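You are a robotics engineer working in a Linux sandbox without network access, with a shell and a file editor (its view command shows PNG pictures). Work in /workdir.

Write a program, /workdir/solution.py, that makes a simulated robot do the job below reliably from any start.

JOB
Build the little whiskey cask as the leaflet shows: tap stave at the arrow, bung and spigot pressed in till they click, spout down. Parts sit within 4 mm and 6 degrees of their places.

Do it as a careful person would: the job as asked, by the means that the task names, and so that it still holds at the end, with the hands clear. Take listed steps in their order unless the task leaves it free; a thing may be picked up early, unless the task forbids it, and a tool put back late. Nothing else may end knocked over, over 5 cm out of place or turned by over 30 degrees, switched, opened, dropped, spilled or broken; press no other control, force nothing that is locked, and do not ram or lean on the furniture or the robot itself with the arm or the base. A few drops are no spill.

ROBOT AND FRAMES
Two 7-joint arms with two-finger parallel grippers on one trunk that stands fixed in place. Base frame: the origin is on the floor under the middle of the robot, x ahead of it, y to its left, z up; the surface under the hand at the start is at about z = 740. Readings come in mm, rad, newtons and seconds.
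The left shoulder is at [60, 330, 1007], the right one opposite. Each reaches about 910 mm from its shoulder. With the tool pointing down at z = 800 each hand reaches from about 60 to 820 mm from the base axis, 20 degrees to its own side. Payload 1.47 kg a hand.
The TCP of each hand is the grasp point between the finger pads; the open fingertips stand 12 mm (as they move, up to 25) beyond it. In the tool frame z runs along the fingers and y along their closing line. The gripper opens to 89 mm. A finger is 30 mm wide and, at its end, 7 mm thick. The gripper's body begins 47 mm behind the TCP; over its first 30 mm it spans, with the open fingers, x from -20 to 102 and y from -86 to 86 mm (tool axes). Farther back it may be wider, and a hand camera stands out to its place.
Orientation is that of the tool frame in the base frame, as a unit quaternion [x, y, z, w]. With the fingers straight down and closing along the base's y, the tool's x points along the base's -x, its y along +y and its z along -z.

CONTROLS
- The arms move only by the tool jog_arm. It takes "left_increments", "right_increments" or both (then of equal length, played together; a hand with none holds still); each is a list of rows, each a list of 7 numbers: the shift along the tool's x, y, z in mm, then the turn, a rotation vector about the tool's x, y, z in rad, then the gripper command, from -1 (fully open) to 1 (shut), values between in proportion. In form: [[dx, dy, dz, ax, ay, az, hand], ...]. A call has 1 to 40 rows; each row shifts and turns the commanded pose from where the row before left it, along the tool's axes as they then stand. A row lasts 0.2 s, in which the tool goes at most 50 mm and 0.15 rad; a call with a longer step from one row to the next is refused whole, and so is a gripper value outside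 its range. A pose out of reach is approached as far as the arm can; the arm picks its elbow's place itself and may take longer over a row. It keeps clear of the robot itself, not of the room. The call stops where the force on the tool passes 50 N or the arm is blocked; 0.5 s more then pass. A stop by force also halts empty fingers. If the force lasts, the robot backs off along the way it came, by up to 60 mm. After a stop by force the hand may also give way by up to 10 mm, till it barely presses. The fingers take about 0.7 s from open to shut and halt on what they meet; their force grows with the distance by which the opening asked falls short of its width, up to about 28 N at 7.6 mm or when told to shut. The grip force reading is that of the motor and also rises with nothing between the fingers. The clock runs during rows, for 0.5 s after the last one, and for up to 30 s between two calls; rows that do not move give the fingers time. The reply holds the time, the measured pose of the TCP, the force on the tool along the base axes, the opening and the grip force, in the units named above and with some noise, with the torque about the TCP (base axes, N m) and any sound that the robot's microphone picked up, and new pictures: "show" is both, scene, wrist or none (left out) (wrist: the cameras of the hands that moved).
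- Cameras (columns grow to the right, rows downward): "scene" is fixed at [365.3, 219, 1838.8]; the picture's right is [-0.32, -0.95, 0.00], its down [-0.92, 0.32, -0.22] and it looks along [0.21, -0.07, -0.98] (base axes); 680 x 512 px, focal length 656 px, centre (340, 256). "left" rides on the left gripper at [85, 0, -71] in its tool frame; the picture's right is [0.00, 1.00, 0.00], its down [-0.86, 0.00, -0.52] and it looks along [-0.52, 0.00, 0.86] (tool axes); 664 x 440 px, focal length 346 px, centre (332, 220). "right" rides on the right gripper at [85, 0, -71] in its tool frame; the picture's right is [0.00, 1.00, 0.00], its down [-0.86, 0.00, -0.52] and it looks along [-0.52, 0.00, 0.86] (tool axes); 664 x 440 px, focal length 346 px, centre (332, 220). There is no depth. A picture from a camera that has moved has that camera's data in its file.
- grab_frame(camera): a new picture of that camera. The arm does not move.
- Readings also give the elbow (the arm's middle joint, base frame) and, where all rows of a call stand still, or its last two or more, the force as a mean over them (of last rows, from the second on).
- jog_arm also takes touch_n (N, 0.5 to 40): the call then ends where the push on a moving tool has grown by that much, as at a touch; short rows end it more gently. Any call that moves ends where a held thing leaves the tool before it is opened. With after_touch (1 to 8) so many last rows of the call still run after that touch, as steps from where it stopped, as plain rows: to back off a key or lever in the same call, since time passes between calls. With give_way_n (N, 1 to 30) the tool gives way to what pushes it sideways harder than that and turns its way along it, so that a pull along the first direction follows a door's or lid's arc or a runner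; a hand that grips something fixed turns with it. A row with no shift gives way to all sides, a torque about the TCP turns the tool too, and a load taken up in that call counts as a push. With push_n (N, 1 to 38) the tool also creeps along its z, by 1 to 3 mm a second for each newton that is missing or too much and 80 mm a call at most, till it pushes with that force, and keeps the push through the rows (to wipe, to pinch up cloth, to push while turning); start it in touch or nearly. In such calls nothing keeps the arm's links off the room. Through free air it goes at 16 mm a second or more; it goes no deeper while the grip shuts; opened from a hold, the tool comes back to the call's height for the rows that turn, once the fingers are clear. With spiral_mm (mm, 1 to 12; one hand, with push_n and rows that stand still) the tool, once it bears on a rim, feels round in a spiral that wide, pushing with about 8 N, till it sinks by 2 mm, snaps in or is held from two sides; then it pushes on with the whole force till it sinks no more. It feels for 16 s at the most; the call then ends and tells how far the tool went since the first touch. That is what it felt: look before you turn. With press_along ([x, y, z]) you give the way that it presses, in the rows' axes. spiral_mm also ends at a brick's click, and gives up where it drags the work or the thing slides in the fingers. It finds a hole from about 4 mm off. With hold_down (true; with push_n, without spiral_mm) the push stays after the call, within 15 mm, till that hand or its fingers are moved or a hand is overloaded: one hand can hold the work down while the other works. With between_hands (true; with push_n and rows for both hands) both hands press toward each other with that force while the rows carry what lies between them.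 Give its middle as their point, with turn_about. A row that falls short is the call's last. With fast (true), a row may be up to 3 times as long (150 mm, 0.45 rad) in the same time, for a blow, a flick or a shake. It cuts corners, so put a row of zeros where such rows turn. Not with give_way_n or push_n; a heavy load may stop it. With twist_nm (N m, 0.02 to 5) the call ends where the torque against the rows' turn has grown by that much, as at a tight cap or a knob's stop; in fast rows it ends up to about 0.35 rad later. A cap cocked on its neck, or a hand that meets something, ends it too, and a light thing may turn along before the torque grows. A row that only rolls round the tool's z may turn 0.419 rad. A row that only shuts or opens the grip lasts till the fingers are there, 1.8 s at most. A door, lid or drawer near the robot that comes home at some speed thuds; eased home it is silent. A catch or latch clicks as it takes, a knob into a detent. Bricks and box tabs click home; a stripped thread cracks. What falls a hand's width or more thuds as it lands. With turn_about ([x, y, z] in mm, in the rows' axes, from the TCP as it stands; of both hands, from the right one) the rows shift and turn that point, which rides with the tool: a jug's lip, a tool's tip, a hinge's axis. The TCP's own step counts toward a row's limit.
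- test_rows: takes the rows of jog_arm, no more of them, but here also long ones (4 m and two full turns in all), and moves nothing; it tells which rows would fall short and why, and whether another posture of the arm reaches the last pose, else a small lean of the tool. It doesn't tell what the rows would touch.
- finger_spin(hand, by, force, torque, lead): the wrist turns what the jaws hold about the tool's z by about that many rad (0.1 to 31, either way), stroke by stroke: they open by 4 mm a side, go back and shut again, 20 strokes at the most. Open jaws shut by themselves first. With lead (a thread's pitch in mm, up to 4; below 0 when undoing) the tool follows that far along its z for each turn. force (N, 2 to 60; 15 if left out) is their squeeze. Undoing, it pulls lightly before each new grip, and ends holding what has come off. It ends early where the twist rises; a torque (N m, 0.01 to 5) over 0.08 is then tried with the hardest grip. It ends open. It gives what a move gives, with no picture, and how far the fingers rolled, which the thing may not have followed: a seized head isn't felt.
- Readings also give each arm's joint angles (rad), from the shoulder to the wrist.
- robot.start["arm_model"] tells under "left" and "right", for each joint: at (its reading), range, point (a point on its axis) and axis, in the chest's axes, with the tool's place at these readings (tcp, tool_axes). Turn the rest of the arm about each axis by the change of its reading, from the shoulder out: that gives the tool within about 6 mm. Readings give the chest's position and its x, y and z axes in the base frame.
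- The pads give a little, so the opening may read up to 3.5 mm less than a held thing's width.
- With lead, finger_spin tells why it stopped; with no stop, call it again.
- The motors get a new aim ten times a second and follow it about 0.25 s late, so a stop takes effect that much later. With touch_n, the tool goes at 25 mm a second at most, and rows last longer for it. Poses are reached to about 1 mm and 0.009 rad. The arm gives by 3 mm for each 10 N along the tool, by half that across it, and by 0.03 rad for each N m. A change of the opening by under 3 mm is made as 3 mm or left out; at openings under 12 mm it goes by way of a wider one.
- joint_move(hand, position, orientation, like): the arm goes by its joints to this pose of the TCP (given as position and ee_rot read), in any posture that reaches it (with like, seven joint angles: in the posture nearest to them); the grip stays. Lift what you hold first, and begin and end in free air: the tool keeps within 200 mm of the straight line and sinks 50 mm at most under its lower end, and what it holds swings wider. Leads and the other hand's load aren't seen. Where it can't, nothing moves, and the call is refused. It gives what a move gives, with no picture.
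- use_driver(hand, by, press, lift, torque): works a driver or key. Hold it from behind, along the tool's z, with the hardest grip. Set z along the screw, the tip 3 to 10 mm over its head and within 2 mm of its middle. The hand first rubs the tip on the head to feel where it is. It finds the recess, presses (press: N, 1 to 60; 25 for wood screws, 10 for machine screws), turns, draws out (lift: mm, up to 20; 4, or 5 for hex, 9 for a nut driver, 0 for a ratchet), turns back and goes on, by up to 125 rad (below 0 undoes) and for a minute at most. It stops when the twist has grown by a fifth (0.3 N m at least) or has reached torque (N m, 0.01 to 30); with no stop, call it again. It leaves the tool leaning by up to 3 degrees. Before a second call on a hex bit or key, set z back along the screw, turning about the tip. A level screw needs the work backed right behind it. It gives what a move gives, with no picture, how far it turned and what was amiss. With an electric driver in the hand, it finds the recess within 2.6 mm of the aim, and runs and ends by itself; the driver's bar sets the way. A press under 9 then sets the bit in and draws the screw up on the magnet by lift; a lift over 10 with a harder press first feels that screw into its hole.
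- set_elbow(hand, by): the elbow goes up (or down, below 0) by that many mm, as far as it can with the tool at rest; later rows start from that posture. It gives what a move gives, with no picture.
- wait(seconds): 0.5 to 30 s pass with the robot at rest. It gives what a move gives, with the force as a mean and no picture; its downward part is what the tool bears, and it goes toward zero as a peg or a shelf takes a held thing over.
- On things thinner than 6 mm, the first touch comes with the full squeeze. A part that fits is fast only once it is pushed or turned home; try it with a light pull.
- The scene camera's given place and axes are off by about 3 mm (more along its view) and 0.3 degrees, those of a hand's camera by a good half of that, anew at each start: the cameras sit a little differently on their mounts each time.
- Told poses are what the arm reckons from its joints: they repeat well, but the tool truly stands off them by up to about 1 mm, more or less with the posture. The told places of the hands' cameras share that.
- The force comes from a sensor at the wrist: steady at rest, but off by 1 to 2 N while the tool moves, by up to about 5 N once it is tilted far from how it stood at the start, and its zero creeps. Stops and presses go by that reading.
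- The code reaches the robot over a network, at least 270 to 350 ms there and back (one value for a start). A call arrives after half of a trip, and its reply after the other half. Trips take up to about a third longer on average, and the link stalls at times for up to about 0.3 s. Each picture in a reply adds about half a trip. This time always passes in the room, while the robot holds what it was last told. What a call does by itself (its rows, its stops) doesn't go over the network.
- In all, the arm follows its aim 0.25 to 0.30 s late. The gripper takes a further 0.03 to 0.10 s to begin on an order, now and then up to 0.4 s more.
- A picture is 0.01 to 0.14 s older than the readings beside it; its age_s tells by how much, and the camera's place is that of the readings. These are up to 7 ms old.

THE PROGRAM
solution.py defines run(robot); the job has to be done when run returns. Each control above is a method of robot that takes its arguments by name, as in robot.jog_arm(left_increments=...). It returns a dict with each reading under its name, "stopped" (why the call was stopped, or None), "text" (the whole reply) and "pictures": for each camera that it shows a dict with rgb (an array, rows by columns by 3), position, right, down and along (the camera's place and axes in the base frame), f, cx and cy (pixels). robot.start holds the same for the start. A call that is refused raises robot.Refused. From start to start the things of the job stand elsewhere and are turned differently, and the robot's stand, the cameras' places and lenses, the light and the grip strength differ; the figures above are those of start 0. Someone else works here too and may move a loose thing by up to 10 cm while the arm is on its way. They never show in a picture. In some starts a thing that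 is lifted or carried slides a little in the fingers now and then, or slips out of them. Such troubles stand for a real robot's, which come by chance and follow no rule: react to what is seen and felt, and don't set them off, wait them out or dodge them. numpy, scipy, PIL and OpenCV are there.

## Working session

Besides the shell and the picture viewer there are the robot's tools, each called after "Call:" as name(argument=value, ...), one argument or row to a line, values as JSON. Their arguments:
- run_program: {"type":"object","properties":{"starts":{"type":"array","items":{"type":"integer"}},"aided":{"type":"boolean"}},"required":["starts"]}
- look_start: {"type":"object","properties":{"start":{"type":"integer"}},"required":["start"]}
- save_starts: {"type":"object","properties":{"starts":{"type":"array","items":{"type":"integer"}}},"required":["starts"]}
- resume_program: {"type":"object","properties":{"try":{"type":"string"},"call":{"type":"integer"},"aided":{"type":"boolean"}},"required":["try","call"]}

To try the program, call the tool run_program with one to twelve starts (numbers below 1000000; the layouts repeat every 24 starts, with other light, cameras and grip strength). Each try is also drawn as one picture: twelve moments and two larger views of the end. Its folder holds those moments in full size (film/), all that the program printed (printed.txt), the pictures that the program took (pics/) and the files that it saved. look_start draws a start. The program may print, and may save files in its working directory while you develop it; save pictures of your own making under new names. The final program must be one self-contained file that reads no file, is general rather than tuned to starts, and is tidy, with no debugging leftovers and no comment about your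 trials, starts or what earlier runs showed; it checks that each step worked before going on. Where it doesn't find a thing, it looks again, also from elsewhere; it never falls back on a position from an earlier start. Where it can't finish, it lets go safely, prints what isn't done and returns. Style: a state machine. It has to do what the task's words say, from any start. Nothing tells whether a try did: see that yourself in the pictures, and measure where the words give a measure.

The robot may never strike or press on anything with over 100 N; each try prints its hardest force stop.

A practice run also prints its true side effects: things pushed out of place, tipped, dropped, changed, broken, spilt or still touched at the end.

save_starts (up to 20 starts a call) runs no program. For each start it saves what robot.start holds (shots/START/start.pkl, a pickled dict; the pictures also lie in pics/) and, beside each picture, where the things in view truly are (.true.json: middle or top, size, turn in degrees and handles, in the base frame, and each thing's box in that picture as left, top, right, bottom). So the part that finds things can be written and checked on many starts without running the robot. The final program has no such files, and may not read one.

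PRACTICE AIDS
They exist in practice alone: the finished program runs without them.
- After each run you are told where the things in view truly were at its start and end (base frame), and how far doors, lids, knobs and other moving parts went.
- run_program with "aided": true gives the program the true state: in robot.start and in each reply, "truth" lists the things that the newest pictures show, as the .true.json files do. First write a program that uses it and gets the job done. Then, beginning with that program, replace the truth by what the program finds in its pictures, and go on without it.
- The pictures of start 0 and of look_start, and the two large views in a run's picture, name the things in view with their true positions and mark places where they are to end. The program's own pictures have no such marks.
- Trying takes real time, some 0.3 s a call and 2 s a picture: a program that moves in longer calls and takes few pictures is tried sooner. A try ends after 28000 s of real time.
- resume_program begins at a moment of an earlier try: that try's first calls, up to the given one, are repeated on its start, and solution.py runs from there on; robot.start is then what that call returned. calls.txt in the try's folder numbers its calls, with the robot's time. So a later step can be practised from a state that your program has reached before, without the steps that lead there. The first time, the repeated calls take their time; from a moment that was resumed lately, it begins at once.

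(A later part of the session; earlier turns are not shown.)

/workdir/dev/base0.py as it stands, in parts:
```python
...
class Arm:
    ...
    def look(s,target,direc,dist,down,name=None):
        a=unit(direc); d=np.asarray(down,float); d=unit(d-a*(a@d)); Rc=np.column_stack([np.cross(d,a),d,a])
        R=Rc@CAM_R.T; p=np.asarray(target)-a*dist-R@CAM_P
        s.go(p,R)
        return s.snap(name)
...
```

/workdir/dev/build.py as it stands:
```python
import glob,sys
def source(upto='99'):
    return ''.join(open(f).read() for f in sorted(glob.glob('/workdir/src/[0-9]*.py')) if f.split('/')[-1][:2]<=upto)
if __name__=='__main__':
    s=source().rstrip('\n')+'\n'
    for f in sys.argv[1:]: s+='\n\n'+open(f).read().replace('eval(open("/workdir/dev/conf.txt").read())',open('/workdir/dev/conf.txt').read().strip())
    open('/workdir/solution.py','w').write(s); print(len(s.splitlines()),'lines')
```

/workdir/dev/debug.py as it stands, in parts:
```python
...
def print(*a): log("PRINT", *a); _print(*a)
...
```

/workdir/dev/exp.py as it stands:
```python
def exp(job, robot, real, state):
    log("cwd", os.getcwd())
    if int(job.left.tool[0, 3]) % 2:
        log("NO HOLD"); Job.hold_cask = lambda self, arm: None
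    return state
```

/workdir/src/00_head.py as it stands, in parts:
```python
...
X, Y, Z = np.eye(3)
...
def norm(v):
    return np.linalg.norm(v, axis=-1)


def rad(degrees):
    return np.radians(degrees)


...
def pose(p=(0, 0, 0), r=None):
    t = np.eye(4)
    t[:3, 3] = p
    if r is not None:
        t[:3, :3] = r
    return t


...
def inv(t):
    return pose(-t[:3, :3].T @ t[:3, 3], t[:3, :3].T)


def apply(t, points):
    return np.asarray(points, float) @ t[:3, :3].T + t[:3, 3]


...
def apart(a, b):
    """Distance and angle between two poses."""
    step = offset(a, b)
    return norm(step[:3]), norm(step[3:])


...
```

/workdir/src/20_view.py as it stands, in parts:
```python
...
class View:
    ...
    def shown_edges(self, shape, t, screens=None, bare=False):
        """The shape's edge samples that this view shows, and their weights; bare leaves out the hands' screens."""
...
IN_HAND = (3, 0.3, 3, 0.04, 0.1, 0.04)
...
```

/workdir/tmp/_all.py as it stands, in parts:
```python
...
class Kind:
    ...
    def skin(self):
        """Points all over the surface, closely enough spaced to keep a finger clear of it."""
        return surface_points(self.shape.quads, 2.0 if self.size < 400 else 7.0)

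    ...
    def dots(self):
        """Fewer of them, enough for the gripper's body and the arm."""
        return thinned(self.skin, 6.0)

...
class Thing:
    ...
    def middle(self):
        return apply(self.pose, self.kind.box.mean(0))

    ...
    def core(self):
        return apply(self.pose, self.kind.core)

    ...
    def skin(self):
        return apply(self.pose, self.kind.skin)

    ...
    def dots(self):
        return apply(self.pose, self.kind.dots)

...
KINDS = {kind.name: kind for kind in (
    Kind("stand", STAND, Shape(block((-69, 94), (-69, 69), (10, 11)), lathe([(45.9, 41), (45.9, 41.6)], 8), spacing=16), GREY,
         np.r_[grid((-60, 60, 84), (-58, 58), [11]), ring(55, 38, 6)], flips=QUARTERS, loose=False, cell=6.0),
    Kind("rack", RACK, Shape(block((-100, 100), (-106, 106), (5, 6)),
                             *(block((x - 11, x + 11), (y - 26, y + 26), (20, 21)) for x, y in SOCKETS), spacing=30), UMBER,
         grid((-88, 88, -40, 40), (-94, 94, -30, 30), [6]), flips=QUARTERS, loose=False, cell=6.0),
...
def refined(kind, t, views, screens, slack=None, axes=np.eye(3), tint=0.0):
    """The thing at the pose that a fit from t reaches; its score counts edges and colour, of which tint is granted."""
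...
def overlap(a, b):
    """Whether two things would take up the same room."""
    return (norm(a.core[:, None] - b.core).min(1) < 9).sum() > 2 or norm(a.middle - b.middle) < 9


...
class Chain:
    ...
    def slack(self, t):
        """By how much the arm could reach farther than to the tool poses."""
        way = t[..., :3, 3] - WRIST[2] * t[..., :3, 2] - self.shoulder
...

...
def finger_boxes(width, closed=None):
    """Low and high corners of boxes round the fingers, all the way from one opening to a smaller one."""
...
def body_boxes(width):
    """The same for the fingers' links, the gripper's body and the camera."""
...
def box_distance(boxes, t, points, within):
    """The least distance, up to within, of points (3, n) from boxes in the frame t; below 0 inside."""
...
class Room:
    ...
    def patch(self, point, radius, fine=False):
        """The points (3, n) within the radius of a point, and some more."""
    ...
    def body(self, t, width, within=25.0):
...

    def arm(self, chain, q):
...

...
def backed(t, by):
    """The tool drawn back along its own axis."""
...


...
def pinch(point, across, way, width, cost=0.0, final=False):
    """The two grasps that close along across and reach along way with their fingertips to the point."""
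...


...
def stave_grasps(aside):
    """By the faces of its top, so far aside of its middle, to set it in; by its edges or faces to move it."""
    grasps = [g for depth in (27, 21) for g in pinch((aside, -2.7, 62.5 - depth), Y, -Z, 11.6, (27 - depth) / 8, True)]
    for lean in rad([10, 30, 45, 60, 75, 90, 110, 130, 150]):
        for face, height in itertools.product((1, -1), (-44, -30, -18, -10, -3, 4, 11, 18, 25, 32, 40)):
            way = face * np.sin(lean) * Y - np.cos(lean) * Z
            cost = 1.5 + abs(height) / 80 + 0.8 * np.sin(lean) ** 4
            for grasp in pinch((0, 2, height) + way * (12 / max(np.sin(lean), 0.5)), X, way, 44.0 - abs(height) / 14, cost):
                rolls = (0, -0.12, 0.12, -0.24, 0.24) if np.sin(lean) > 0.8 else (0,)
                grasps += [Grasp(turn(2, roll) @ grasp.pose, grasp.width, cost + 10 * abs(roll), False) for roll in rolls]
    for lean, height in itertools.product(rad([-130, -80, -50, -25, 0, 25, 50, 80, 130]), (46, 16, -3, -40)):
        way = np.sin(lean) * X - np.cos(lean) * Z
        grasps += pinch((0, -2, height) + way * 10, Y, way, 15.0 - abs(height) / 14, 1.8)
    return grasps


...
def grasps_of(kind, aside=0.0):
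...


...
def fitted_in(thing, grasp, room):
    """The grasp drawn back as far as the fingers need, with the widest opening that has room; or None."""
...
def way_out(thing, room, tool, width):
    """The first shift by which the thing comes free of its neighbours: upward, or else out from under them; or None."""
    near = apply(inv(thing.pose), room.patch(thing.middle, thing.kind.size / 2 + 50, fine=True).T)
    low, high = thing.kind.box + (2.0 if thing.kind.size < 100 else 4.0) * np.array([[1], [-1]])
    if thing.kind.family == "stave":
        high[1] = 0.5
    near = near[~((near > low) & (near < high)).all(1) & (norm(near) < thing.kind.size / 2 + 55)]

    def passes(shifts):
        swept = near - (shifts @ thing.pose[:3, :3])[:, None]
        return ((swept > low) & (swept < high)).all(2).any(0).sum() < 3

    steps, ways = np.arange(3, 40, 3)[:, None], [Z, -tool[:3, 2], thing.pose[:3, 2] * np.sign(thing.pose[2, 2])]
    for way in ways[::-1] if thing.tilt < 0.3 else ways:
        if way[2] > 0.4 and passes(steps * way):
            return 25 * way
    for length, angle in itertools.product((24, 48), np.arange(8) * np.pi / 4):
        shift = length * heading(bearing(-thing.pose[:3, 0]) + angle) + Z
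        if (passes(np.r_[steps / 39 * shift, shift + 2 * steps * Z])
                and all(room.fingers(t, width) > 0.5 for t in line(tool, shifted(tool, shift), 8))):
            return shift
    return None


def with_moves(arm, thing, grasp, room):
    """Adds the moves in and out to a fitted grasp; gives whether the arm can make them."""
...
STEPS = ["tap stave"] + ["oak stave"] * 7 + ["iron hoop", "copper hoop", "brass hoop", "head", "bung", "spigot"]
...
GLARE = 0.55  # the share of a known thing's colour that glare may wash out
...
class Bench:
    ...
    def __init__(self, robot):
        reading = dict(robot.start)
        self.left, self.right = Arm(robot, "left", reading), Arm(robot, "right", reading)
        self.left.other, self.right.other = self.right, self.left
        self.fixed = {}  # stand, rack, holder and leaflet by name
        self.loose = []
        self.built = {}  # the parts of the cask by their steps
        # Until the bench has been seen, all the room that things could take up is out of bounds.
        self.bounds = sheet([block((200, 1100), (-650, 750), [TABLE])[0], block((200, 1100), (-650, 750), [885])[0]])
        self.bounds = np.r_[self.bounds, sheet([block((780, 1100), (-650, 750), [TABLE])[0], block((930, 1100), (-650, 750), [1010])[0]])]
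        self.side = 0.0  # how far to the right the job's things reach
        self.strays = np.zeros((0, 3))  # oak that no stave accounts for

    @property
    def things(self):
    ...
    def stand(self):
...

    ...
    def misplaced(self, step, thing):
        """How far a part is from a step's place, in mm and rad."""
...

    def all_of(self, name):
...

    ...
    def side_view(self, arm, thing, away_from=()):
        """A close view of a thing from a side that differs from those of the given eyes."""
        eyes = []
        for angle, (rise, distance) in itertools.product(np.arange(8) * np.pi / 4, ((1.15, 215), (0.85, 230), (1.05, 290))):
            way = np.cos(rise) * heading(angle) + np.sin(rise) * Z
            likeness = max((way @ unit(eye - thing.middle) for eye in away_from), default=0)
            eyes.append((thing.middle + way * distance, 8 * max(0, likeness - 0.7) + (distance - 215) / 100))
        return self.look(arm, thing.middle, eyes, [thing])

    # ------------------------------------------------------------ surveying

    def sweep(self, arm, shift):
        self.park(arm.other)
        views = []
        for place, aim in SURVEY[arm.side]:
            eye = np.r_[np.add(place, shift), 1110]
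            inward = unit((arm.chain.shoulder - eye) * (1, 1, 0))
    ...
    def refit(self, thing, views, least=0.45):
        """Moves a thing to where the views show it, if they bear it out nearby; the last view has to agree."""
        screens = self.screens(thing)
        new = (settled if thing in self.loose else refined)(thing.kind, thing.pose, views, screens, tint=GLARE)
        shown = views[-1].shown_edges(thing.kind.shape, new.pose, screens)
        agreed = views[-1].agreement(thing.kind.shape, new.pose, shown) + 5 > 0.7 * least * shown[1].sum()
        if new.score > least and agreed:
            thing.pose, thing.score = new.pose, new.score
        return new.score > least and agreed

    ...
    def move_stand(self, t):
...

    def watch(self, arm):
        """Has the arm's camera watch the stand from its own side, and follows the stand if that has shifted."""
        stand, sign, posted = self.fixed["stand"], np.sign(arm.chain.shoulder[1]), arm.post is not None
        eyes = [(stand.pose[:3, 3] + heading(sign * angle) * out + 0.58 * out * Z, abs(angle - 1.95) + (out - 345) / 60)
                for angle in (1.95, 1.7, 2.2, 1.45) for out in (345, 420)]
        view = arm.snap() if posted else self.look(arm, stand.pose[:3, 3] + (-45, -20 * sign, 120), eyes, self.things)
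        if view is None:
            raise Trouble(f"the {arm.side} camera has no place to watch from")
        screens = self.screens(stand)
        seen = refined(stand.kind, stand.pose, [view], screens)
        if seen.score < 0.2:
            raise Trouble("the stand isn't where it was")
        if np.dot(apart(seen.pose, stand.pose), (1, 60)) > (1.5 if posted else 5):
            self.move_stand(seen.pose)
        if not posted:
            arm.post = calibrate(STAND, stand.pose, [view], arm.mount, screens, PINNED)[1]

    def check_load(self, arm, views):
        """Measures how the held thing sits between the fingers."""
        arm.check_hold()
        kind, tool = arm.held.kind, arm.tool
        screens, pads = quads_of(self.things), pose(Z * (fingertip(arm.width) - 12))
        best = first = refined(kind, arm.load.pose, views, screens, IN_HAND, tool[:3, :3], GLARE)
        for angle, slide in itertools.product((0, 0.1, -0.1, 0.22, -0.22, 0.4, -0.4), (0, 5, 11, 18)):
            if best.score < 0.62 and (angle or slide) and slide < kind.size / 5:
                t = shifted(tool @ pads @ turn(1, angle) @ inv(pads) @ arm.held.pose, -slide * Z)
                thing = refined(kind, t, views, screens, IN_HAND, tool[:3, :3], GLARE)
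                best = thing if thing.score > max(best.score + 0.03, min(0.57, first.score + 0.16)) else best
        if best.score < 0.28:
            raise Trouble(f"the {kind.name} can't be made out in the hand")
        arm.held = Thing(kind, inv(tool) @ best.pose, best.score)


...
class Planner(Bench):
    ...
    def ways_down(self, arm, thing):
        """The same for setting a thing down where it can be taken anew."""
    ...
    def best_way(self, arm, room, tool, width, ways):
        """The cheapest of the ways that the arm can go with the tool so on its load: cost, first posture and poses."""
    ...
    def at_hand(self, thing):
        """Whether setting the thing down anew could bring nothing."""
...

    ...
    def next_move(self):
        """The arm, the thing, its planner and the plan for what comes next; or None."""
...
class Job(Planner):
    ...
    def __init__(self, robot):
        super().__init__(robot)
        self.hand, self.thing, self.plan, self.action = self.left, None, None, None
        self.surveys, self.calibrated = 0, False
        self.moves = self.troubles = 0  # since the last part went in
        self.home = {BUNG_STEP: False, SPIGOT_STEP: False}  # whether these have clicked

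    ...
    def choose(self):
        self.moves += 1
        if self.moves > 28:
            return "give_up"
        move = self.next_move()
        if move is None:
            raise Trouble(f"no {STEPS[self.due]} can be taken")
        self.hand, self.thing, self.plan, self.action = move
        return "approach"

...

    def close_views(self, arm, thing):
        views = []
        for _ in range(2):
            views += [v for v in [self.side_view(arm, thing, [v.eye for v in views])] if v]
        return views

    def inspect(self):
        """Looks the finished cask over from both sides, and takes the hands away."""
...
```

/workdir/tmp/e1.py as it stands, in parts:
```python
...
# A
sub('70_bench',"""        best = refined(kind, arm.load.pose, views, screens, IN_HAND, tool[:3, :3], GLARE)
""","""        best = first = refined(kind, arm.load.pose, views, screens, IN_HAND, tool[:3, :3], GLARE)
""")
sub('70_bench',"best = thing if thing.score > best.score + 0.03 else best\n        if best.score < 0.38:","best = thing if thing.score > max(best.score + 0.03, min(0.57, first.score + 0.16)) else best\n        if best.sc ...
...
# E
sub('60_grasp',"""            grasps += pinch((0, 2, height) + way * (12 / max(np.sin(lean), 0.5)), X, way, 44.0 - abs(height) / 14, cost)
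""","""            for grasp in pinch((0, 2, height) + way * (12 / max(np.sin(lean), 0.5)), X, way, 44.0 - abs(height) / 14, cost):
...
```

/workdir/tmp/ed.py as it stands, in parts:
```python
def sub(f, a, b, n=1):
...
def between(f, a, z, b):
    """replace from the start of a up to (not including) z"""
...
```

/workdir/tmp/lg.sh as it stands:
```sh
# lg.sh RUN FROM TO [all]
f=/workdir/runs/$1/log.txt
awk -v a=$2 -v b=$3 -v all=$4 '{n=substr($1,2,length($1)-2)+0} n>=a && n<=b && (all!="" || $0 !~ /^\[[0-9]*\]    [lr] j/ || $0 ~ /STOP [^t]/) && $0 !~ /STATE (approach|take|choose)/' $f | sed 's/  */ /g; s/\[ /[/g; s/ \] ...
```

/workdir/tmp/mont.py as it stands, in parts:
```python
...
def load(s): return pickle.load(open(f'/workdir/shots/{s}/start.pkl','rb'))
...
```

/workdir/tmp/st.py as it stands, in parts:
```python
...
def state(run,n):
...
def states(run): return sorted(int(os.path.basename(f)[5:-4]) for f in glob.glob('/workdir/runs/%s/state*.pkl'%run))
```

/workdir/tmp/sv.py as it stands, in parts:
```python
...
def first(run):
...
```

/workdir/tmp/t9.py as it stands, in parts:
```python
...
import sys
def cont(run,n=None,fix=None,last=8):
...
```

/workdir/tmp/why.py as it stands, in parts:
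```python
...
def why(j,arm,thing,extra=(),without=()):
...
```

```bash
cd /workdir; grep -n "camera %s\|\"camera\|'camera" -B3 -A3 dev/debug.py | cut -c1-220; for r in runs/02[45]_*; do echo "${r: -3} $(grep -h '\] camera' $r/log.txt | sed 's/  */ /g; s/told.*//; s/.*camera//' | tr '\n' ' ') $(grep -h 'CONFIRM 0' $r/log.txt | sed 's/.*stand ERR//; s/  */ /g'|head -1)"; done; sed -n '/^def seen_fingers/,$p' src/20_view.py
```

```text
70-        log("load %.2f" % arm.held.score, deg(offset(before, arm.held.pose)), terr(arm.load)); overlay("load", views, [arm.load])
71-@wrap(Bench, "set_up_camera")
72-def _(old, self, arm, views):
73:    t = old(self, arm, views); log("camera", arm.side, deg(offset(SAME, arm.mount) * [1, 1, 1, 10, 10, 10]), "told", deg(offset(CAMERA, arm.camera)), "stand", t[:3, 3], np.degrees(bearing(t[:3, 0]))); return t
74-@wrap(Bench, "find_loose")
75-def _(old, self, views):
76-    m = old(self, views); log("missing", m, "strays", len(self.strays))
363  left [-0.5 0.1 0.9 1.7 0.3 0.7]   right [ 1. -0.8 1.2 0.5 1.2 1.3]    [-0.1 0.7 -0.2]
364  left [-2.3 -0.1 -1.7 0.4 0.8 0.6]   right [-2. -3.2 0.5 -2.5 0.8 0.6]    [-0.4 1.5 -0.2]
368  left [ 0.5 1.8 2.5 1.1 -1. 0.1]   right [ 0.4 -0.9 -2.2 -0.5 -0.5 1.5]    [-0.4 -0.9 -0.2]
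369  left [-1.3 -2.6 2.5 -3.6 0. 0.4]   right [-0.8 1. -0.8 -0. -0.6 -1.2]    [ 1.4 0.5 -0.2]
372  left [ 0.8 1.3 -1.1 0.1 0.6 -0.2]   right [ 0.4 -0.1 1.7 0.3 -1.7 -0.6]    [ 0.1 -0.7 -0.2]
374  left [ 0.9 -1.1 -2. 0.3 -0.3 -0.1]   right [-0.8 0.7 1.4 0.2 -5. 0. ]    [-0.2 0.8 -0.2]
376  left [-0.7 -2. 1.3 -0.7 0.7 -2.5]   right [-0.1 -0. 0.2 -1.8 -1.5 -0.6]    [-0.2 1.7 -0.2]
377  left [-0. 0.9 -2.1 0.9 1.1 -1.6]   right [-0.9 -1.1 0.9 0.8 -0.8 2.4]    [ 0.1 -1.2 -0.2]
378  left [ 0.1 -1.1 -1.9 -2.1 -0.1 -1.2]   right [-0.6 -0.1 2.8 -1.1 1.4 -0.2]    [-0.6 -0.2 -0.2]
383  left [-0.9 0.6 0.3 -1. -0.6 -1.8]   right [-3.3 -0.6 3.4 -0.2 1.3 -0.4]    [-1.1 0.7 -0.2]
387  left [-0.2 -0.8 0.2 -1.3 0.5 -1.4]   right [ 1.3 -0.1 -1. 1. -2.1 -1. ]    [ 0.5 -0.6 -0.2]
393  left [-1.4 0.9 4.1 2.5 1. 0.5]   right [-1. -0. 1.6 -2.7 0.7 0.9]    [-0. -0.4 -0.2]
402  left [ 0.9 2.2 -0.9 1.9 -0.9 -1.9]   right [-0.1 0.2 1.1 0.2 0.8 -0. ]    [-0.9 -0. -0.2]
403  left [-2.6 0.5 -0.3 -1.6 3.9 -1.3]   right [ 0.9 -1. 0.6 -3. 0.7 2.2]    [ 0.5 1.1 -0.2]
404  left [-2.1 -0.8 -0.1 -3. -1.5 2.2]   right [-1.1 -0.5 -1.9 -0.4 -1.8 -0.7]    [ 2. -0.7 -0.2]
405  left [-1. 0.4 -4.4 -1.5 0.7 -0.5]   right [ 0.5 -1. -1.6 -0.7 0.2 1.2]    [ 1. -0.1 -0.2]
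406  left [-1. 2.1 2. -0.9 2.8 1.3]   right [ 0.9 -0.8 -0.8 -4. 0.5 -0.1]    [-0.1 1. -0.2]
407  left [-2.9 0.3 0.6 -0.5 1. 2.2]   right [-0.2 0.1 -2.6 -0.7 0.9 -0.1]    [-0.3 1.1 -0.2]
def seen_fingers(views, tool):
    """The shift of the open fingers that suits their edges in the pictures best."""
    def merit(shift):
        return sum(v.agreement(FINGERS, v.told @ pose(shift) @ tool, s) for v, s in zip(views, shown))

    shown, best = [v.shown_edges(FINGERS, v.told @ tool, bare=True) for v in views], np.zeros(3)
    for across, along in ((np.linspace(-3, 3, 13), (-2, 0, 2)), ((-0.3, 0, 0.3), (-0.7, 0, 0.7))):
        best = max(best + grid(across, across, along), key=merit)
    return inv(tool) @ pose(best) @ tool


def calibrate(shape, t, views, mount, screens, slack=FLAT, tool=None):
    """Finds how a hand's camera sits on its mount from views of one thing; gives the thing's pose, the mount and their merit.

    With tool, the pose of the tool in the told camera's frame, the open fingers then serve as a second mark.
    """
    prior = np.diag(1 / np.square(np.r_[slack, [2.0] * 3, [0.004] * 3, [0.15] * 3, [0.01] * 3]))
    first, fingers, trust = t, np.eye(4), 2 / len(views)
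    if tool is not None:
        fits = [calibrate(shape, t, views, shifted(mount, by), screens, slack) for by in [np.zeros(3), *ring(3.5, 0, 4)]]
        t, mount, _ = max(fits, key=lambda found: found[2])
        t, mount, _ = calibrate(shape, t, views, mount, screens, slack)
        fingers = seen_fingers(views[-2:], tool)
    for reach in (5, 3, 2, 1.5, 1.2, 1) if tool is None else (1.5, 1.2, 1, 1):
        parts = []
        for v in views:
            v.pose = v.told @ mount
            marks = [(shape, t, v.shown_edges(shape, t, screens))]
            if tool is not None:
                k, weights = v.shown_edges(FINGERS, v.told @ tool @ fingers, bare=True)
                marks.append((FINGERS, v.told @ tool @ fingers, (k, trust * weights * (FINGERS.points[k, 2] > -24))))
            for mark, at, shown in marks:
                if len(shown[0]):
                    slope, miss, weights = v.pulls(mark, at, shown, reach)
                    lever = slope[:, 3:] + np.cross(at[:3, 3] - v.eye, slope[:, :3])
                    by_mount = -np.c_[slope[:, :3], lever] @ np.kron(np.eye(2), v.told[:3, :3])
                    by_fingers = slope @ np.kron(np.eye(2), at[:3, :3]) * (mark is FINGERS)
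                    slope = slope * (mark is shape)
                    own = slope[:, :3] @ v.doubt(t[:3, 3]) * (len(views) > 1)
                    parts.append((np.c_[slope, by_mount, by_fingers], miss, weights, own))
        if parts:
            step = best_step(parts, prior, np.r_[offset(t, first), offset(mount, SAME), offset(fingers, SAME)], reach)
            t, mount, fingers = nudged(t, step[:6]), nudged(mount, step[6:12]), nudged(fingers, step[12:])
    for v in views:
        v.pose = v.told @ mount
    return t, mount, sum(v.agreement(shape, t, v.shown_edges(shape, t, screens)) for v in views)
```

```bash
cd /workdir; grep -h "brass hoop\|missing\|stand moved\|\] stand " runs/025_start404/log.txt | awk '{n=substr($1,2,length($1)-2)+0} n>788 && n<900' | sed 's/  */ /g' | cut -c1-140 | head -24; cd tmp; cat > t13.py <<'E'
from st import *
from why import why
run='025_start404';n=states(run)[-3];j,st=state(run,n)
for t in j.all_of('hoop'):
    print(t.kind.name,t.middle.round(1),np.degrees(t.tilt).round(1),t.score,j.misplaced(10,t),why(j,j.right,t),why(j,j.left,t))
print(j.stand[:3,3])
E
python3 t13.py
```

```text
[813] stand moved [-3.3 2.3 -0. 0. 0. -0. ]
[813] missing [] strays 0
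[813] brass hoop 0.68 [584. 55. 886.] tilt 15
[813] PRINT choose: no brass hoop can be taken
[836] stand moved [-0.9 3.3 -0. 0. 0. 0.3]
[836] missing [] strays 0
[836] brass hoop 0.68 [584. 56. 886.] tilt 15
[836] PRINT choose: no brass hoop can be taken
[859] recheck brass hoop True [584. 55. 886.] [-0.5 -0.6 0.1 0.1 0.7 0.1]
[859] missing [] strays 0
[859] brass hoop 0.68 [584. 55. 886.] tilt 16
[859] PRINT choose: no brass hoop can be taken
[882] missing [] strays 0
[882] brass hoop 0.68 [584. 55. 887.] tilt 15
[882] PRINT choose: no brass hoop can be taken
brass hoop [583.4  55.4 886. ] 14.9 0.6813816427950865 [7.62 0.26] ({'reach': 44, 'moves': 56, 'fit': 60}, []) ({'fit': 52, 'moves': 64, 'reach': 44}, [])
[578.84  61.22 740.  ]
```

View /workdir/runs/025_start404/d788_refit.jpg

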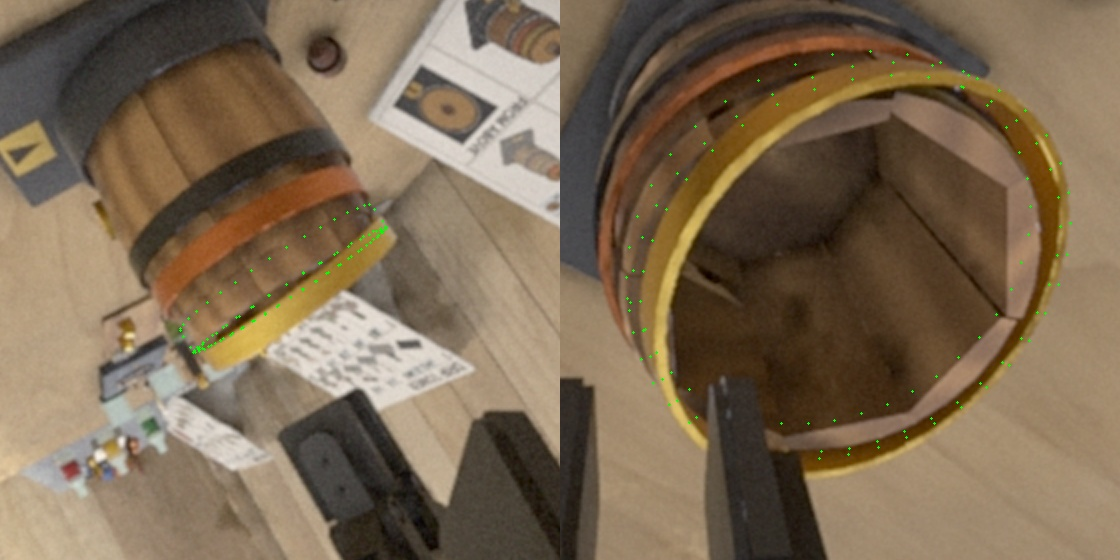

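```bash
cd /workdir/tmp; cat > t13.py <<'E'
from st import *
import collections
run='025_start404';n=states(run)[-3];j,st=state(run,n)
thing=j.all_of('hoop')[0];arm=j.right;kind=thing.kind
room=j.room(arm,[thing],alone=True);C=collections.Counter()
for g in grasps_of(kind):
    tool=thing.pose@g.pose
    if arm.chain.slack(tool)<=0: continue
    f=fitted_in(thing,g,room)
    if f is None: continue
    tool=thing.pose@f.pose
    gap = min(room.body(backed(tool, by), f.opening) for by in (0, 35, 70))
    own = min(box_distance(body_boxes(f.width), f.pose, kind.dots.T, 5) - 3,box_distance(finger_boxes(f.opening), f.pose, kind.skin.T, 2))
    C[gap>1.5,own>0.3,way_out(thing,room,tool,f.width) is not None]+=1
print(C)
near = apply(inv(thing.pose), room.patch(thing.middle, thing.kind.size / 2 + 50, fine=True).T)
low, high = thing.kind.box + 4.0 * np.array([[1], [-1]]);print(low,high)
near = near[~((near > low) & (near < high)).all(1) & (norm(near) < thing.kind.size / 2 + 55)]
sw=near-(np.arange(3,40,3)[:,None]*Z@thing.pose[:3,:3])[:,None];k=((sw>low)&(sw<high)).all(2).any(0);print(k.sum(),near[k][::max(1,k.sum()//6)])
E
python3 t13.py
```

```text
Counter({(True, np.True_, False): 56})
[-51.03 -51.03   4.  ] [51.03 51.03  8.6 ]
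1509 [[-38.66 -19.88   8.72]
 [-10.87 -35.24  13.18]
 [-16.54 -34.84  18.44]
 [ 11.77 -42.47  13.6 ]
 [ -0.21 -37.17  19.27]
 [ 45.18 -16.14  12.45]
 [ 50.9    1.28   9.7 ]]
```

```bash
cd /workdir/tmp; cat > e5.py <<'E'
from ed import *
between('60_grasp','''    near = near[~((near > low) & (near < high)).all(1)''','''    steps, ways =''','''
    def inside(points):
        within = (points > low) & (points < high)
        if thing.kind.family == "hoop":
            return within[..., 2] & (np.abs(norm(points[..., :2]) - thing.kind.box[1, 0] - 1) < 2)
        return within.all(-1)

    def passes(shifts):
        return inside(near - (shifts @ thing.pose[:3, :3])[:, None]).any(0).sum() < 3

    near = near[~inside(near) & (norm(near) < thing.kind.size / 2 + 55)]
''')
sub('30_find','''    return (norm(a.core[:, None] - b.core).min(1) < 9).sum() > 2 or''','''    filled = ((b.core[:, None] + b.core) / 2)[norm(b.core[:, None] - b.core) < 40]
    return (norm(a.core[:, None] - filled).min(1) < 8).sum() > 2 or''')
sub('70_bench','''        shown = views[-1].shown_edges(thing.kind.shape, new.pose, screens)
''','''        if thing.kind.family == "stave" and apart(new.pose, thing.pose)[1] > 2:
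            # The other way round, it has to fit as well as it did before, or else much better than it does as it was.
            kept = refined(thing.kind, thing.pose, views, screens, tint=GLARE)
            new = kept if kept.score > new.score - np.clip(thing.score - new.score, 0, 0.12) else new
        shown = views[-1].shown_edges(thing.kind.shape, new.pose, screens)
''')
sub('80_job','''    def close_views(self, arm, thing):
        views = []
        for _ in range(2):
            views += [v for v in [self.side_view(arm, thing, [v.eye for v in views])] if v]
        return views

''','')
sub('70_bench','''        return self.look(arm, thing.middle, eyes, [thing])
''','''        return self.look(arm, thing.middle, eyes, [thing])

    def close_views(self, arm, thing, views=()):
        """The views, and two more of the thing from other sides."""
        views = list(views)
        for _ in range(2):
            views += [v for v in [self.side_view(arm, thing, [v.eye for v in views])] if v]
        return views
''')
sub('70_bench','def watch(self, arm):','def watch(self, arm, sure=False):')
sub('70_bench','''        if np.dot(apart(seen.pose, stand.pose), (1, 60)) > (1.5 if posted else 5):
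            self.move_stand(seen.pose)
''','''        if np.dot(apart(seen.pose, stand.pose), (1, 60)) > (1.5 if posted else 4) and not sure:
            # One slanting view can't tell a shift for certain.
            views = self.close_views(arm, stand, [view])
            seen = max((refined(stand.kind, t, views, screens) for t in (stand.pose, seen.pose)), key=lambda thing: thing.score)
            if np.dot(apart(seen.pose, stand.pose), (1, 60)) > 1.5:
                self.move_stand(seen.pose)
            return self.watch(arm, True)
''')
sub('80_job','''        if move is None:
            raise''','''        if move is None:
            if self.troubles % 2:  # what is known of them may be wrong: find them anew
                self.loose = [thing for thing in self.loose if thing.kind.family != KINDS[STEPS[self.due]].family]
            raise''')
E
python3 e5.py; python3 t13.py | head -1; cat > t14.py <<'E'
from st import *
from why import why
run='025_start393';j,st=state(run,583);t=j.all_of('stave')[0];print(st,t.middle,t.tilt,t.laid,why(j,j.left,t))
arm=j.left;down=j.ways_down(arm,t);print(len(down),j.at_hand(t));room=j.room(arm,[t],alone=True)
import collections;C=collections.Counter()
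for g in grasps_of(t.kind):
    tool=t.pose@g.pose
    if tool[2,2]>=-.25: continue
    f=fitted_in(t,g,room);lean=round(np.degrees(np.arccos(-g.pose[2,2])));k=(lean,round(g.width/30))
    C[k+('nofit' if f is None else 'nomoves' if not with_moves(arm,t,f,room) else 'ok' if C[k+('ok',)]>3 or C[k+('nodown',)]>3 or j.best_way(arm,room,f.pose,f.width,down)[0]<99 else 'nodown',)]+=1
print(sorted((k,v) for k,v in C.items() if v))
print(t.pose[:3,1], j.next_move())
E
python3 t14.py
```

```text
Counter({(True, np.True_, True): 56})
survey [419.15 260.01 802.58] 3.134510519858764 False ({'ok': 146, 'moves': 70, 'fit': 21, 'body': 87}, [np.float64(3.3), np.float64(3.3), np.float64(3.3), np.float64(3.4)])
216 False
[((110, 1, 'nodown'), 4), ((110, 1, 'nofit'), 2), ((110, 1, 'nomoves'), 112), ((110, 1, 'ok'), 102), ((130, 0, 'nodown'), 4), ((130, 0, 'nofit'), 4), ((130, 0, 'nomoves'), 4), ((130, 0, 'ok'), 4), ((130, 1, 'nodown'), 4), ((130, 1, 'nofit'), 6), ((130, 1, 'nomoves'), 8), ((130, 1, 'ok'), 26), ((150, 1, 'nodown'), 2), ((150, 1, 'nofit'), 10), ((150, 1, 'nomoves'), 32)]
[-0.01  1.    0.01] None
```

```bash
cd /workdir/tmp; grep -h "TAKE left .* stave" ../runs/02[345]_*/log.txt | grep -E "tilt 1[2-8][0-9]" | cut -c1-150 | sed 's/  */ /g' | head; cat > e6.py <<'E'
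from ed import *
sub('60_grasp','''    for lean, height in itertools.product(rad([-130,''','''    for face, height, depth in itertools.product((1, -1), (-44, -30), (0, -3, -6, -9, -12)):  # shallow, to lay down one that is upside down
        way = face * np.sin(2.25) * Y - np.cos(2.25) * Z
        grasps += pinch((0, 2, height) + way * depth, X, way, 44.0 - abs(height) / 14, 3 - depth / 6)
    for lean, height in itertools.product(rad([-130,''')
E
python3 e6.py; cat > t14.py <<'E'
from t9 import *
cont('025_start393',583)
def ghost(j):
    S=j.all_of('stave');print([overlap(a,b) for a in S for b in S if a is not b]);j.loose.remove(S[1])
cont('025_start403',fix=ghost,last=7)
j,_=state('025_start404',states('025_start404')[-3]);m=j.next_move();print(m and (m[0].side,m[3].cost,m[3].final))
# false overlaps among what was found in all first surveys
for r in sorted(glob.glob('/workdir/runs/02[345]_*')):
    run=os.path.basename(r);j,_=state(run,states(run)[0]);L=j.loose
    o=[(a.kind.name,b.kind.name,a.middle.round().tolist()) for a in L for b in L if a is not b and overlap(a,b)]
    if o: print(run,o)
E
timeout 560 python3 t14.py
```

```text
393 ~9.6[419, 260] ~4.5[420, 260] !1.7[420, 260] | built 8 25s
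[np.True_, np.False_, np.True_, np.False_, np.False_, np.False_]
403 ~4.3[644, 314] !1.5[420, 280] ~13.4[696, 312] ~5.3[420, 280] !1.6[420, 280] | built 7 28s
('right', np.float64(1.5360984250281087), np.True_)
024_start363 [('oak stave', 'oak stave', [767.0, 321.0, 750.0]), ('oak stave', 'oak stave', [763.0, 322.0, 754.0])]
025_start403 [('oak stave', 'oak stave', [643.0, 314.0, 768.0]), ('oak stave', 'oak stave', [654.0, 308.0, 769.0])]
```

```bash
cd /workdir; W=150 bash tmp/lg.sh 025_start404 77 142 all | grep -v "recheck\| join\|STATE recover" | grep -v "r jog" | cut -c1-140 | head -70
```

```text
[77] refit oak stave True 0.62 [592.8 268.2 810.4] tilt 5.4 [-0.5 0.4 0.7 -0.3 0.2 -0.7] ERR [1.8 0.2 2.4]
[77] TAKE left oak stave [593. 268. 810.] tilt 5 cost 1.5 final 1 width 11.5 open 27.5 at [-2. -2.7 60.4] way [0. 0. -1.] down 5
[78] l jog_ 1 [584.6 262.8 945.] w 28.0 F [0.4 -0.3 -0.4] t 174.2
[79] l jog_ 1 [585.1 263.1 945.5] w 28.0 F [0.2 -0.2 -0.1] t 175.4
[80] l jog_ 2 [587.6 263.8 907.3] w 28.0 F [0.1 -0.4 0.1] t 176.7
[81] l jog_ 1 [588.4 264.5 905.9] w 27.6 F [-0.2 -0.4 -0.5] t 177.9
[82] l jog_ 1 [588.1 264.4 906.8] w 27.6 F [-0.1 -0.1 -0.4] t 179.0
[83] l jog_ 8 T [591.1 266. 871.3] w 27.6 F [0.2 -0.6 -0.5] t 181.5
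[83] feel left 0.4
[84] l jog_ 1 [590.8 265.9 871.3] w 11.5 F [-0.4 -1.1 0.] t 183.0
[85] l jog_ 8 [597.7 268.2 896.1] w 11.5 F [0.2 -0.5 -0.9] t 185.6
[86] l jog_ 3 [588.7 264.7 946.2] w 11.5 F [-0.2 0.2 -1.1] t 187.1
[86] STATE set_stave built 1 real 367
[94] load 0.47 [1.5 -0. -0.7 1.6 0.4 -1.3] ERR [1. -1. 10.4]
[95] l jog_ 1 [548.7 17. 1035.9] w 11.2 F [0. -0.5 -0.5] t 201.5
[96] l jog_ 1 [549. 17.2 1036.] w 11.2 F [0.2 -0.6 -0.4] t 202.6
[97] l jog_ 1 [549.1 17.3 1035.8] w 11.2 F [0. -0.5 -0.9] t 203.7
[98] l jog_ 26 T [548.2 16. 914.5] w 11.2 F [0.2 -0.2 0.3] t 210.1 STOP touch
[98] feel left 6.3
[98] PRINT set_stave: the stave met something on its way down
[99] l jog_ 12 [550.1 16.7 1036.5] w 11.2 F [0.1 -0.3 -0.4] t 213.4
[99] STATE set_stave built 1 real 408
[102] l jog_ 1 [549.2 17.5 1036.3] w 11.2 F [0.2 -0.7 -0.6] t 218.0
[106] load 0.46 [0.1 -0.1 -0.2 0.2 -0.1 0.5] ERR [1.6 -0.7 10.7]
[107] l jog_ 1 [548.4 16.6 1036.2] w 11.2 F [0. -0.6 -0.7] t 224.6
[108] l jog_ 1 [549.4 17.6 1035.9] w 11.2 F [-0.1 -0.8 -0.5] t 225.8
[109] l jog_ 1 [549.3 17.4 1036.] w 11.2 F [0. -0.8 -0.6] t 227.0
[110] l jog_ 26 T [549.2 18.5 908.2] w 11.2 F [0.8 0.4 -0.4] t 233.1
[110] feel left 0.3
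[112] load 0.42 [-0.7 -0.2 -0.9 0.4 0.5 -0.9] ERR [0.9 -1.2 11.7]
[112] sighted True [0.3 0.9 0.1 -0. 0. -0.]
[113] l jog_ 2 [551. 19.8 905.9] w 11.2 F [-0.1 -1.1 -0.9] t 236.1
[114] l jog_ 1 [550.7 19.8 906.7] w 11.2 F [-0.3 -0.8 -0.8] t 237.2
[115] l jog_ 1 [551. 19.7 906.4] w 11.2 F [-0.5 -0.9 -0.7] t 238.4
[116] l jog_ 4 T [553.7 22.6 906.] w 11.2 F [-1.2 -2. -0.2] t 240.1
[116] feel left 0.6
[117] l jog_ 11 T [554. 23. 896.7] w 11.2 F [-0.4 -0.6 -0.2] t 242.5 STOP touch
[117] feel left 12.8
[118] l jog_ 4 [553.2 21.8 895.9] w 11.2 F [0.4 -1.5 6.8] t 260.0 the left tool went since the first touch=[-1.0, -1.3, -0.9]
[118] PRINT set_stave: the oak stave doesn't go in
[119] l jog_ 15 [550.5 18.8 1030.4] w 11.2 F [-0.4 -0.3 -0.8] t 264.8
[120] l jog_ 1 [550.7 19.4 1035.2] w 11.2 F [-0.1 -0.6 -0.7] t 266.0
[120] STATE set_stave built 1 real 498
[123] l jog_ 1 [550.4 16.5 1034.4] w 11.2 F [0.2 -0.5 -0.7] t 270.7
[127] load 0.58 [3.5 -0.8 10.5 0.2 3.5 1.2] ERR [1.8 -0.8 0.3]
[128] l jog_ 1 [551. 16.4 1045.6] w 11.2 F [0.1 -0.5 -0.4] t 277.1
[129] l jog_ 26 T [551.8 15.7 917.4] w 11.2 F [0.2 -0.6 -0.3] t 283.3
[129] feel left -0.1
[131] load 0.65 [-0.3 -0.4 0.7 0.1 -0.1 -0.9] ERR [2.1 0.1 -0.4]
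[131] sighted True [-0.1 0.6 0.1 -0. -0. 0.1]
[132] l jog_ 1 [551.9 17.4 917.2] w 11.2 F [-0.1 -0.8 -0.2] t 285.6
[133] l jog_ 1 [552.7 17.6 917.1] w 11.2 F [-0.1 -0.6 -0.3] t 286.7
[134] l jog_ 1 [552.7 17.6 917.3] w 11.2 F [0.1 -0.5 -0.3] t 287.9
[135] l jog_ 4 T [554.3 21.3 917.2] w 11.2 F [-0.2 -0.4 -0.4] t 289.6
[135] feel left 0.5
[136] l jog_ 11 T [554.3 21.3 909.8] w 11.2 F [-0.1 -0.9 -0.2] t 291.8 STOP touch
[136] feel left 14.8
[137] l jog_ 4 [554.4 23. 894.6] w 11.2 F [0.8 -3. 6.7] t 310.5 the left tool went since the first touch=[-0.4, 1.1, -1.0]
[138] l jog_ 1 [554.4 23. 894.6] w 21.3 F [0.1 -0.7 0.3] t 312.3
[139] l jog_ 5 [556.9 24.7 938.7] w 21.3 F [-0.2 -0.8 0.1] t 314.4
[140] l jog_ 1 [557.7 23.3 944.3] w 21.3 F [0.1 -0.6 -0.2] t 315.5
[142] refit oak stave True 0.67 [549.2 19.6 825.9] tilt 0.2 [-0.8 -0.6 0.9 0.6 0.5 -1.3] ERR [2.2 -0.4 -0.1]
[142] CONFIRM 1 ok ERR [2.8 -0.4 0.5] stand ERR [2. -0.7 -0.2]
```

```bash
cd /workdir; W=150 bash tmp/lg.sh 025_start402 742 792 | grep -v "recheck\| join\|STATE recover" | cut -c1-140 | head -40; W=150 bash tmp/lg.sh 025_start404 375 420 | grep -v "recheck\| join\|STATE recover" | cut -c1-150 | head -30
```

```text
[742] refit oak stave True 0.73 [399. 260.8 802.5] tilt 0.1 [-0.3 0.2 -0. 0.2 -0.1 0.1] ERR [-1. -0.2 0.5]
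[742] TAKE left oak stave [399. 261. 803.] tilt 0 cost 1.6 final 1 width 11.5 open 27.5 at [0. -2.7 60.4] way [0. 0. -1.] down 0
[746] feel left -0.4
[749] STATE set_stave built 7 real 1852
[753] load 0.71 [1.3 0.2 0.5 -0.3 0.2 -0.5] ERR [-1.4 -0.5 0.]
[756] feel left 4.0
[756] PRINT set_stave: the stave met something on its way down
[757] STATE set_stave built 7 real 1877
[761] load 0.70 [0. 0.1 0.1 -0.4 -0.1 0.4] ERR [-1.5 -0.7 -0.4]
[763] feel left 0.2
[765] load 0.65 [0.3 0.1 0.1 0. 0.7 -0.4] ERR [-0.6 -0.5 0.]
[765] sighted True [-0. -0.1 0. 0. -0. -0.3]
[769] feel left -0.2
[770] feel left 14.6
[771] l jog_ 4 [529.2 157.5 895.] w 11.5 F [-1. 0.6 -1.3] t 1299.6 STOP it sank and bears again, or is held from two sides; the comm the lef
[771] PRINT set_stave: the oak stave doesn't go in
[772] STATE set_stave built 7 real 1932
[776] load 0.69 [-0.3 0.3 -0.2 -0.7 -0.8 0.5] ERR [-1.4 -0.9 0.3]
[779] feel left 0.3
[781] load 0.65 [0.1 0.1 0. -0.1 -0.1 0.1] ERR [-1.3 -1. -0.5]
[781] sighted True [-0.4 -0.2 0.1 0. -0. -0.2]
[784] feel left -0.1
[785] feel left 0.9
[789] refit oak stave True 0.63 [524.2 159.2 825.6] tilt 1.0 [-1.8 -2. -0.6 -0.7 0.6 1.3] ERR [-0.8 -0.8 -0.4]
[789] CONFIRM 7 ok ERR [1.1 1.4 0.5] stand ERR [-0.9 -0. -0.2]
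[375] TAKE left oak stave [846. 305. 753.] tilt 88 cost 7.5 final 0 width 39.8 open 55.8 at [-3.5 -26. 41.3] way [0.1 0.86 -0.5] down 30
[381] feel left -0.1
[384] STATE set_down built 6 real 1179
[390] load 0.44 [0.1 0. -1.2 -0.1 -2.7 0.4] ERR [1.6 -3.7 1.3]
[394] load 0.43 [-0.1 0.2 -0.1 -1. -1. 0.7] ERR [1. -3.4 0.7]
[396] feel left 1.4
[400] refit oak stave False 0.00 [399.9 260.1 803.] tilt 0.1 [0. 0. 0. 0. -0. -0.] ERR [56.9 -65.9 55.]
[400] PRINT seek oak stave
[409] refit oak stave True 0.59 [343.7 323.4 748.8] tilt 89.6 [0.7 0.5 0.1 -2.1 1.3 0.8] ERR [0.7 -2.6 0.8]
[409] TAKE left oak stave [344. 323. 749.] tilt 90 cost 4.7 final 0 width 41.1 open 57.1 at [0. -22.8 42.8] way [0. 0.71 -0.71] down 45
[413] feel left -0.2
[416] STATE set_down built 6 real 1244
[418] PRINT set_down: the oak stave slipped out of the left hand
[418] STATE survey built 6 real 1248
```

```bash
cd /workdir/tmp; cat > e7.py <<'E'
from ed import *
sub('70_bench','''        self.strays = np.zeros((0, 3))  # oak that no stave accounts for
''','''        self.strays = np.zeros((0, 3))  # oak that no stave accounts for
        self.troubles = 0  # since the last part went in
''')
sub('80_job',"        self.moves = self.troubles = 0  # since the last part went in\n","        self.moves = 0  # since the last part went in\n")
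sub('70_bench','''        best = first = refined(kind, arm.load.pose, views, screens, IN_HAND, tool[:3, :3], GLARE)
''','''        best = refined(kind, arm.load.pose, views, screens, IN_HAND, tool[:3, :3], GLARE)
        proof = 0 if self.troubles % 2 else min(0.57, best.score + 0.16)  # of a slip; less is asked once something went wrong
''')
sub('70_bench',"max(best.score + 0.03, min(0.57, first.score + 0.16))","max(best.score + 0.03, proof)")
E
python3 e7.py; (timeout 500 python3 dry.py 0 14 0 1 > o1.txt 2>&1 &); timeout 500 python3 dry.py 6 14 2 4 5 > o2.txt 2>&1; sleep 20; cut -c1-250 o1.txt o2.txt; cd ..; python3 dev/build.py dev/debug.py; rm -rf tmp/src_026; cp -r src tmp/src_026; df -h /workdir | tail -1; du -sh runs
```

```text
 0 !1.8 !1.8 ~6.3 !1.8 ~6.4 !1.7 ~11.3 !1.7 !3.9 !1.8 D2.9 ~14.6 ~6.8 !1.7 Rho!1.4 Rho!1.6 Rho!1.5 Rhe!2.2 bu~6.0 bu!3.4 push sp~3.5 sp!3.0 119s 416 calls
 2 !1.8 ~5.6 !1.7 Rho!1.3 Rho!1.5 Rho!1.4 Rhe!1.8 bu~7.2 bu!3.2 push sp~3.7 sp!3.1 47s 216 calls
 4 ~4.8 !1.8 ~5.1 !1.7 Rho!1.5 Rho!1.7 Rho!1.6 Rhe!1.7 bu~7.3 bu!3.2 push sp~3.8 sp!2.2 54s 235 calls
 5 ~9.7 ~4.4 !1.8 - Rho!1.4 Rho!1.5 Rho!1.4 Rhe!1.9 bu~8.2 bu!4.3 push sp~4.4 sp!2.6 push 46s 226 calls
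2897 lines
/dev/vda        252G  8.2G   74G  10% /
6.6G	runs
```

```bash
cd /workdir; cut -c1-250 tmp/o1.txt; pgrep -fa dry.py; cat dev/conf.txt
```

```text
 0 !1.8 !1.8 ~6.3 !1.8 ~6.4 !1.7 ~11.3 !1.7 !3.9 !1.8 D2.9 ~14.6 ~6.8 !1.7 Rho!1.4 Rho!1.6 Rho!1.5 Rhe!2.2 bu~6.0 bu!3.4 push sp~3.5 sp!3.0 119s 416 calls
 1 !1.7 !1.6 ~6.7 !1.6 ~8.6 ~5.6 !2.0 [choose: no oak stave can be taken [([695.0, 360.0, 754.0], 94)]] - - - Rho!1.3 Rho!1.8 Rho!1.3 Rhe!2.4 bu!2.7 push sp~4.6 sp!2.3 116s 282 calls
dict()
```

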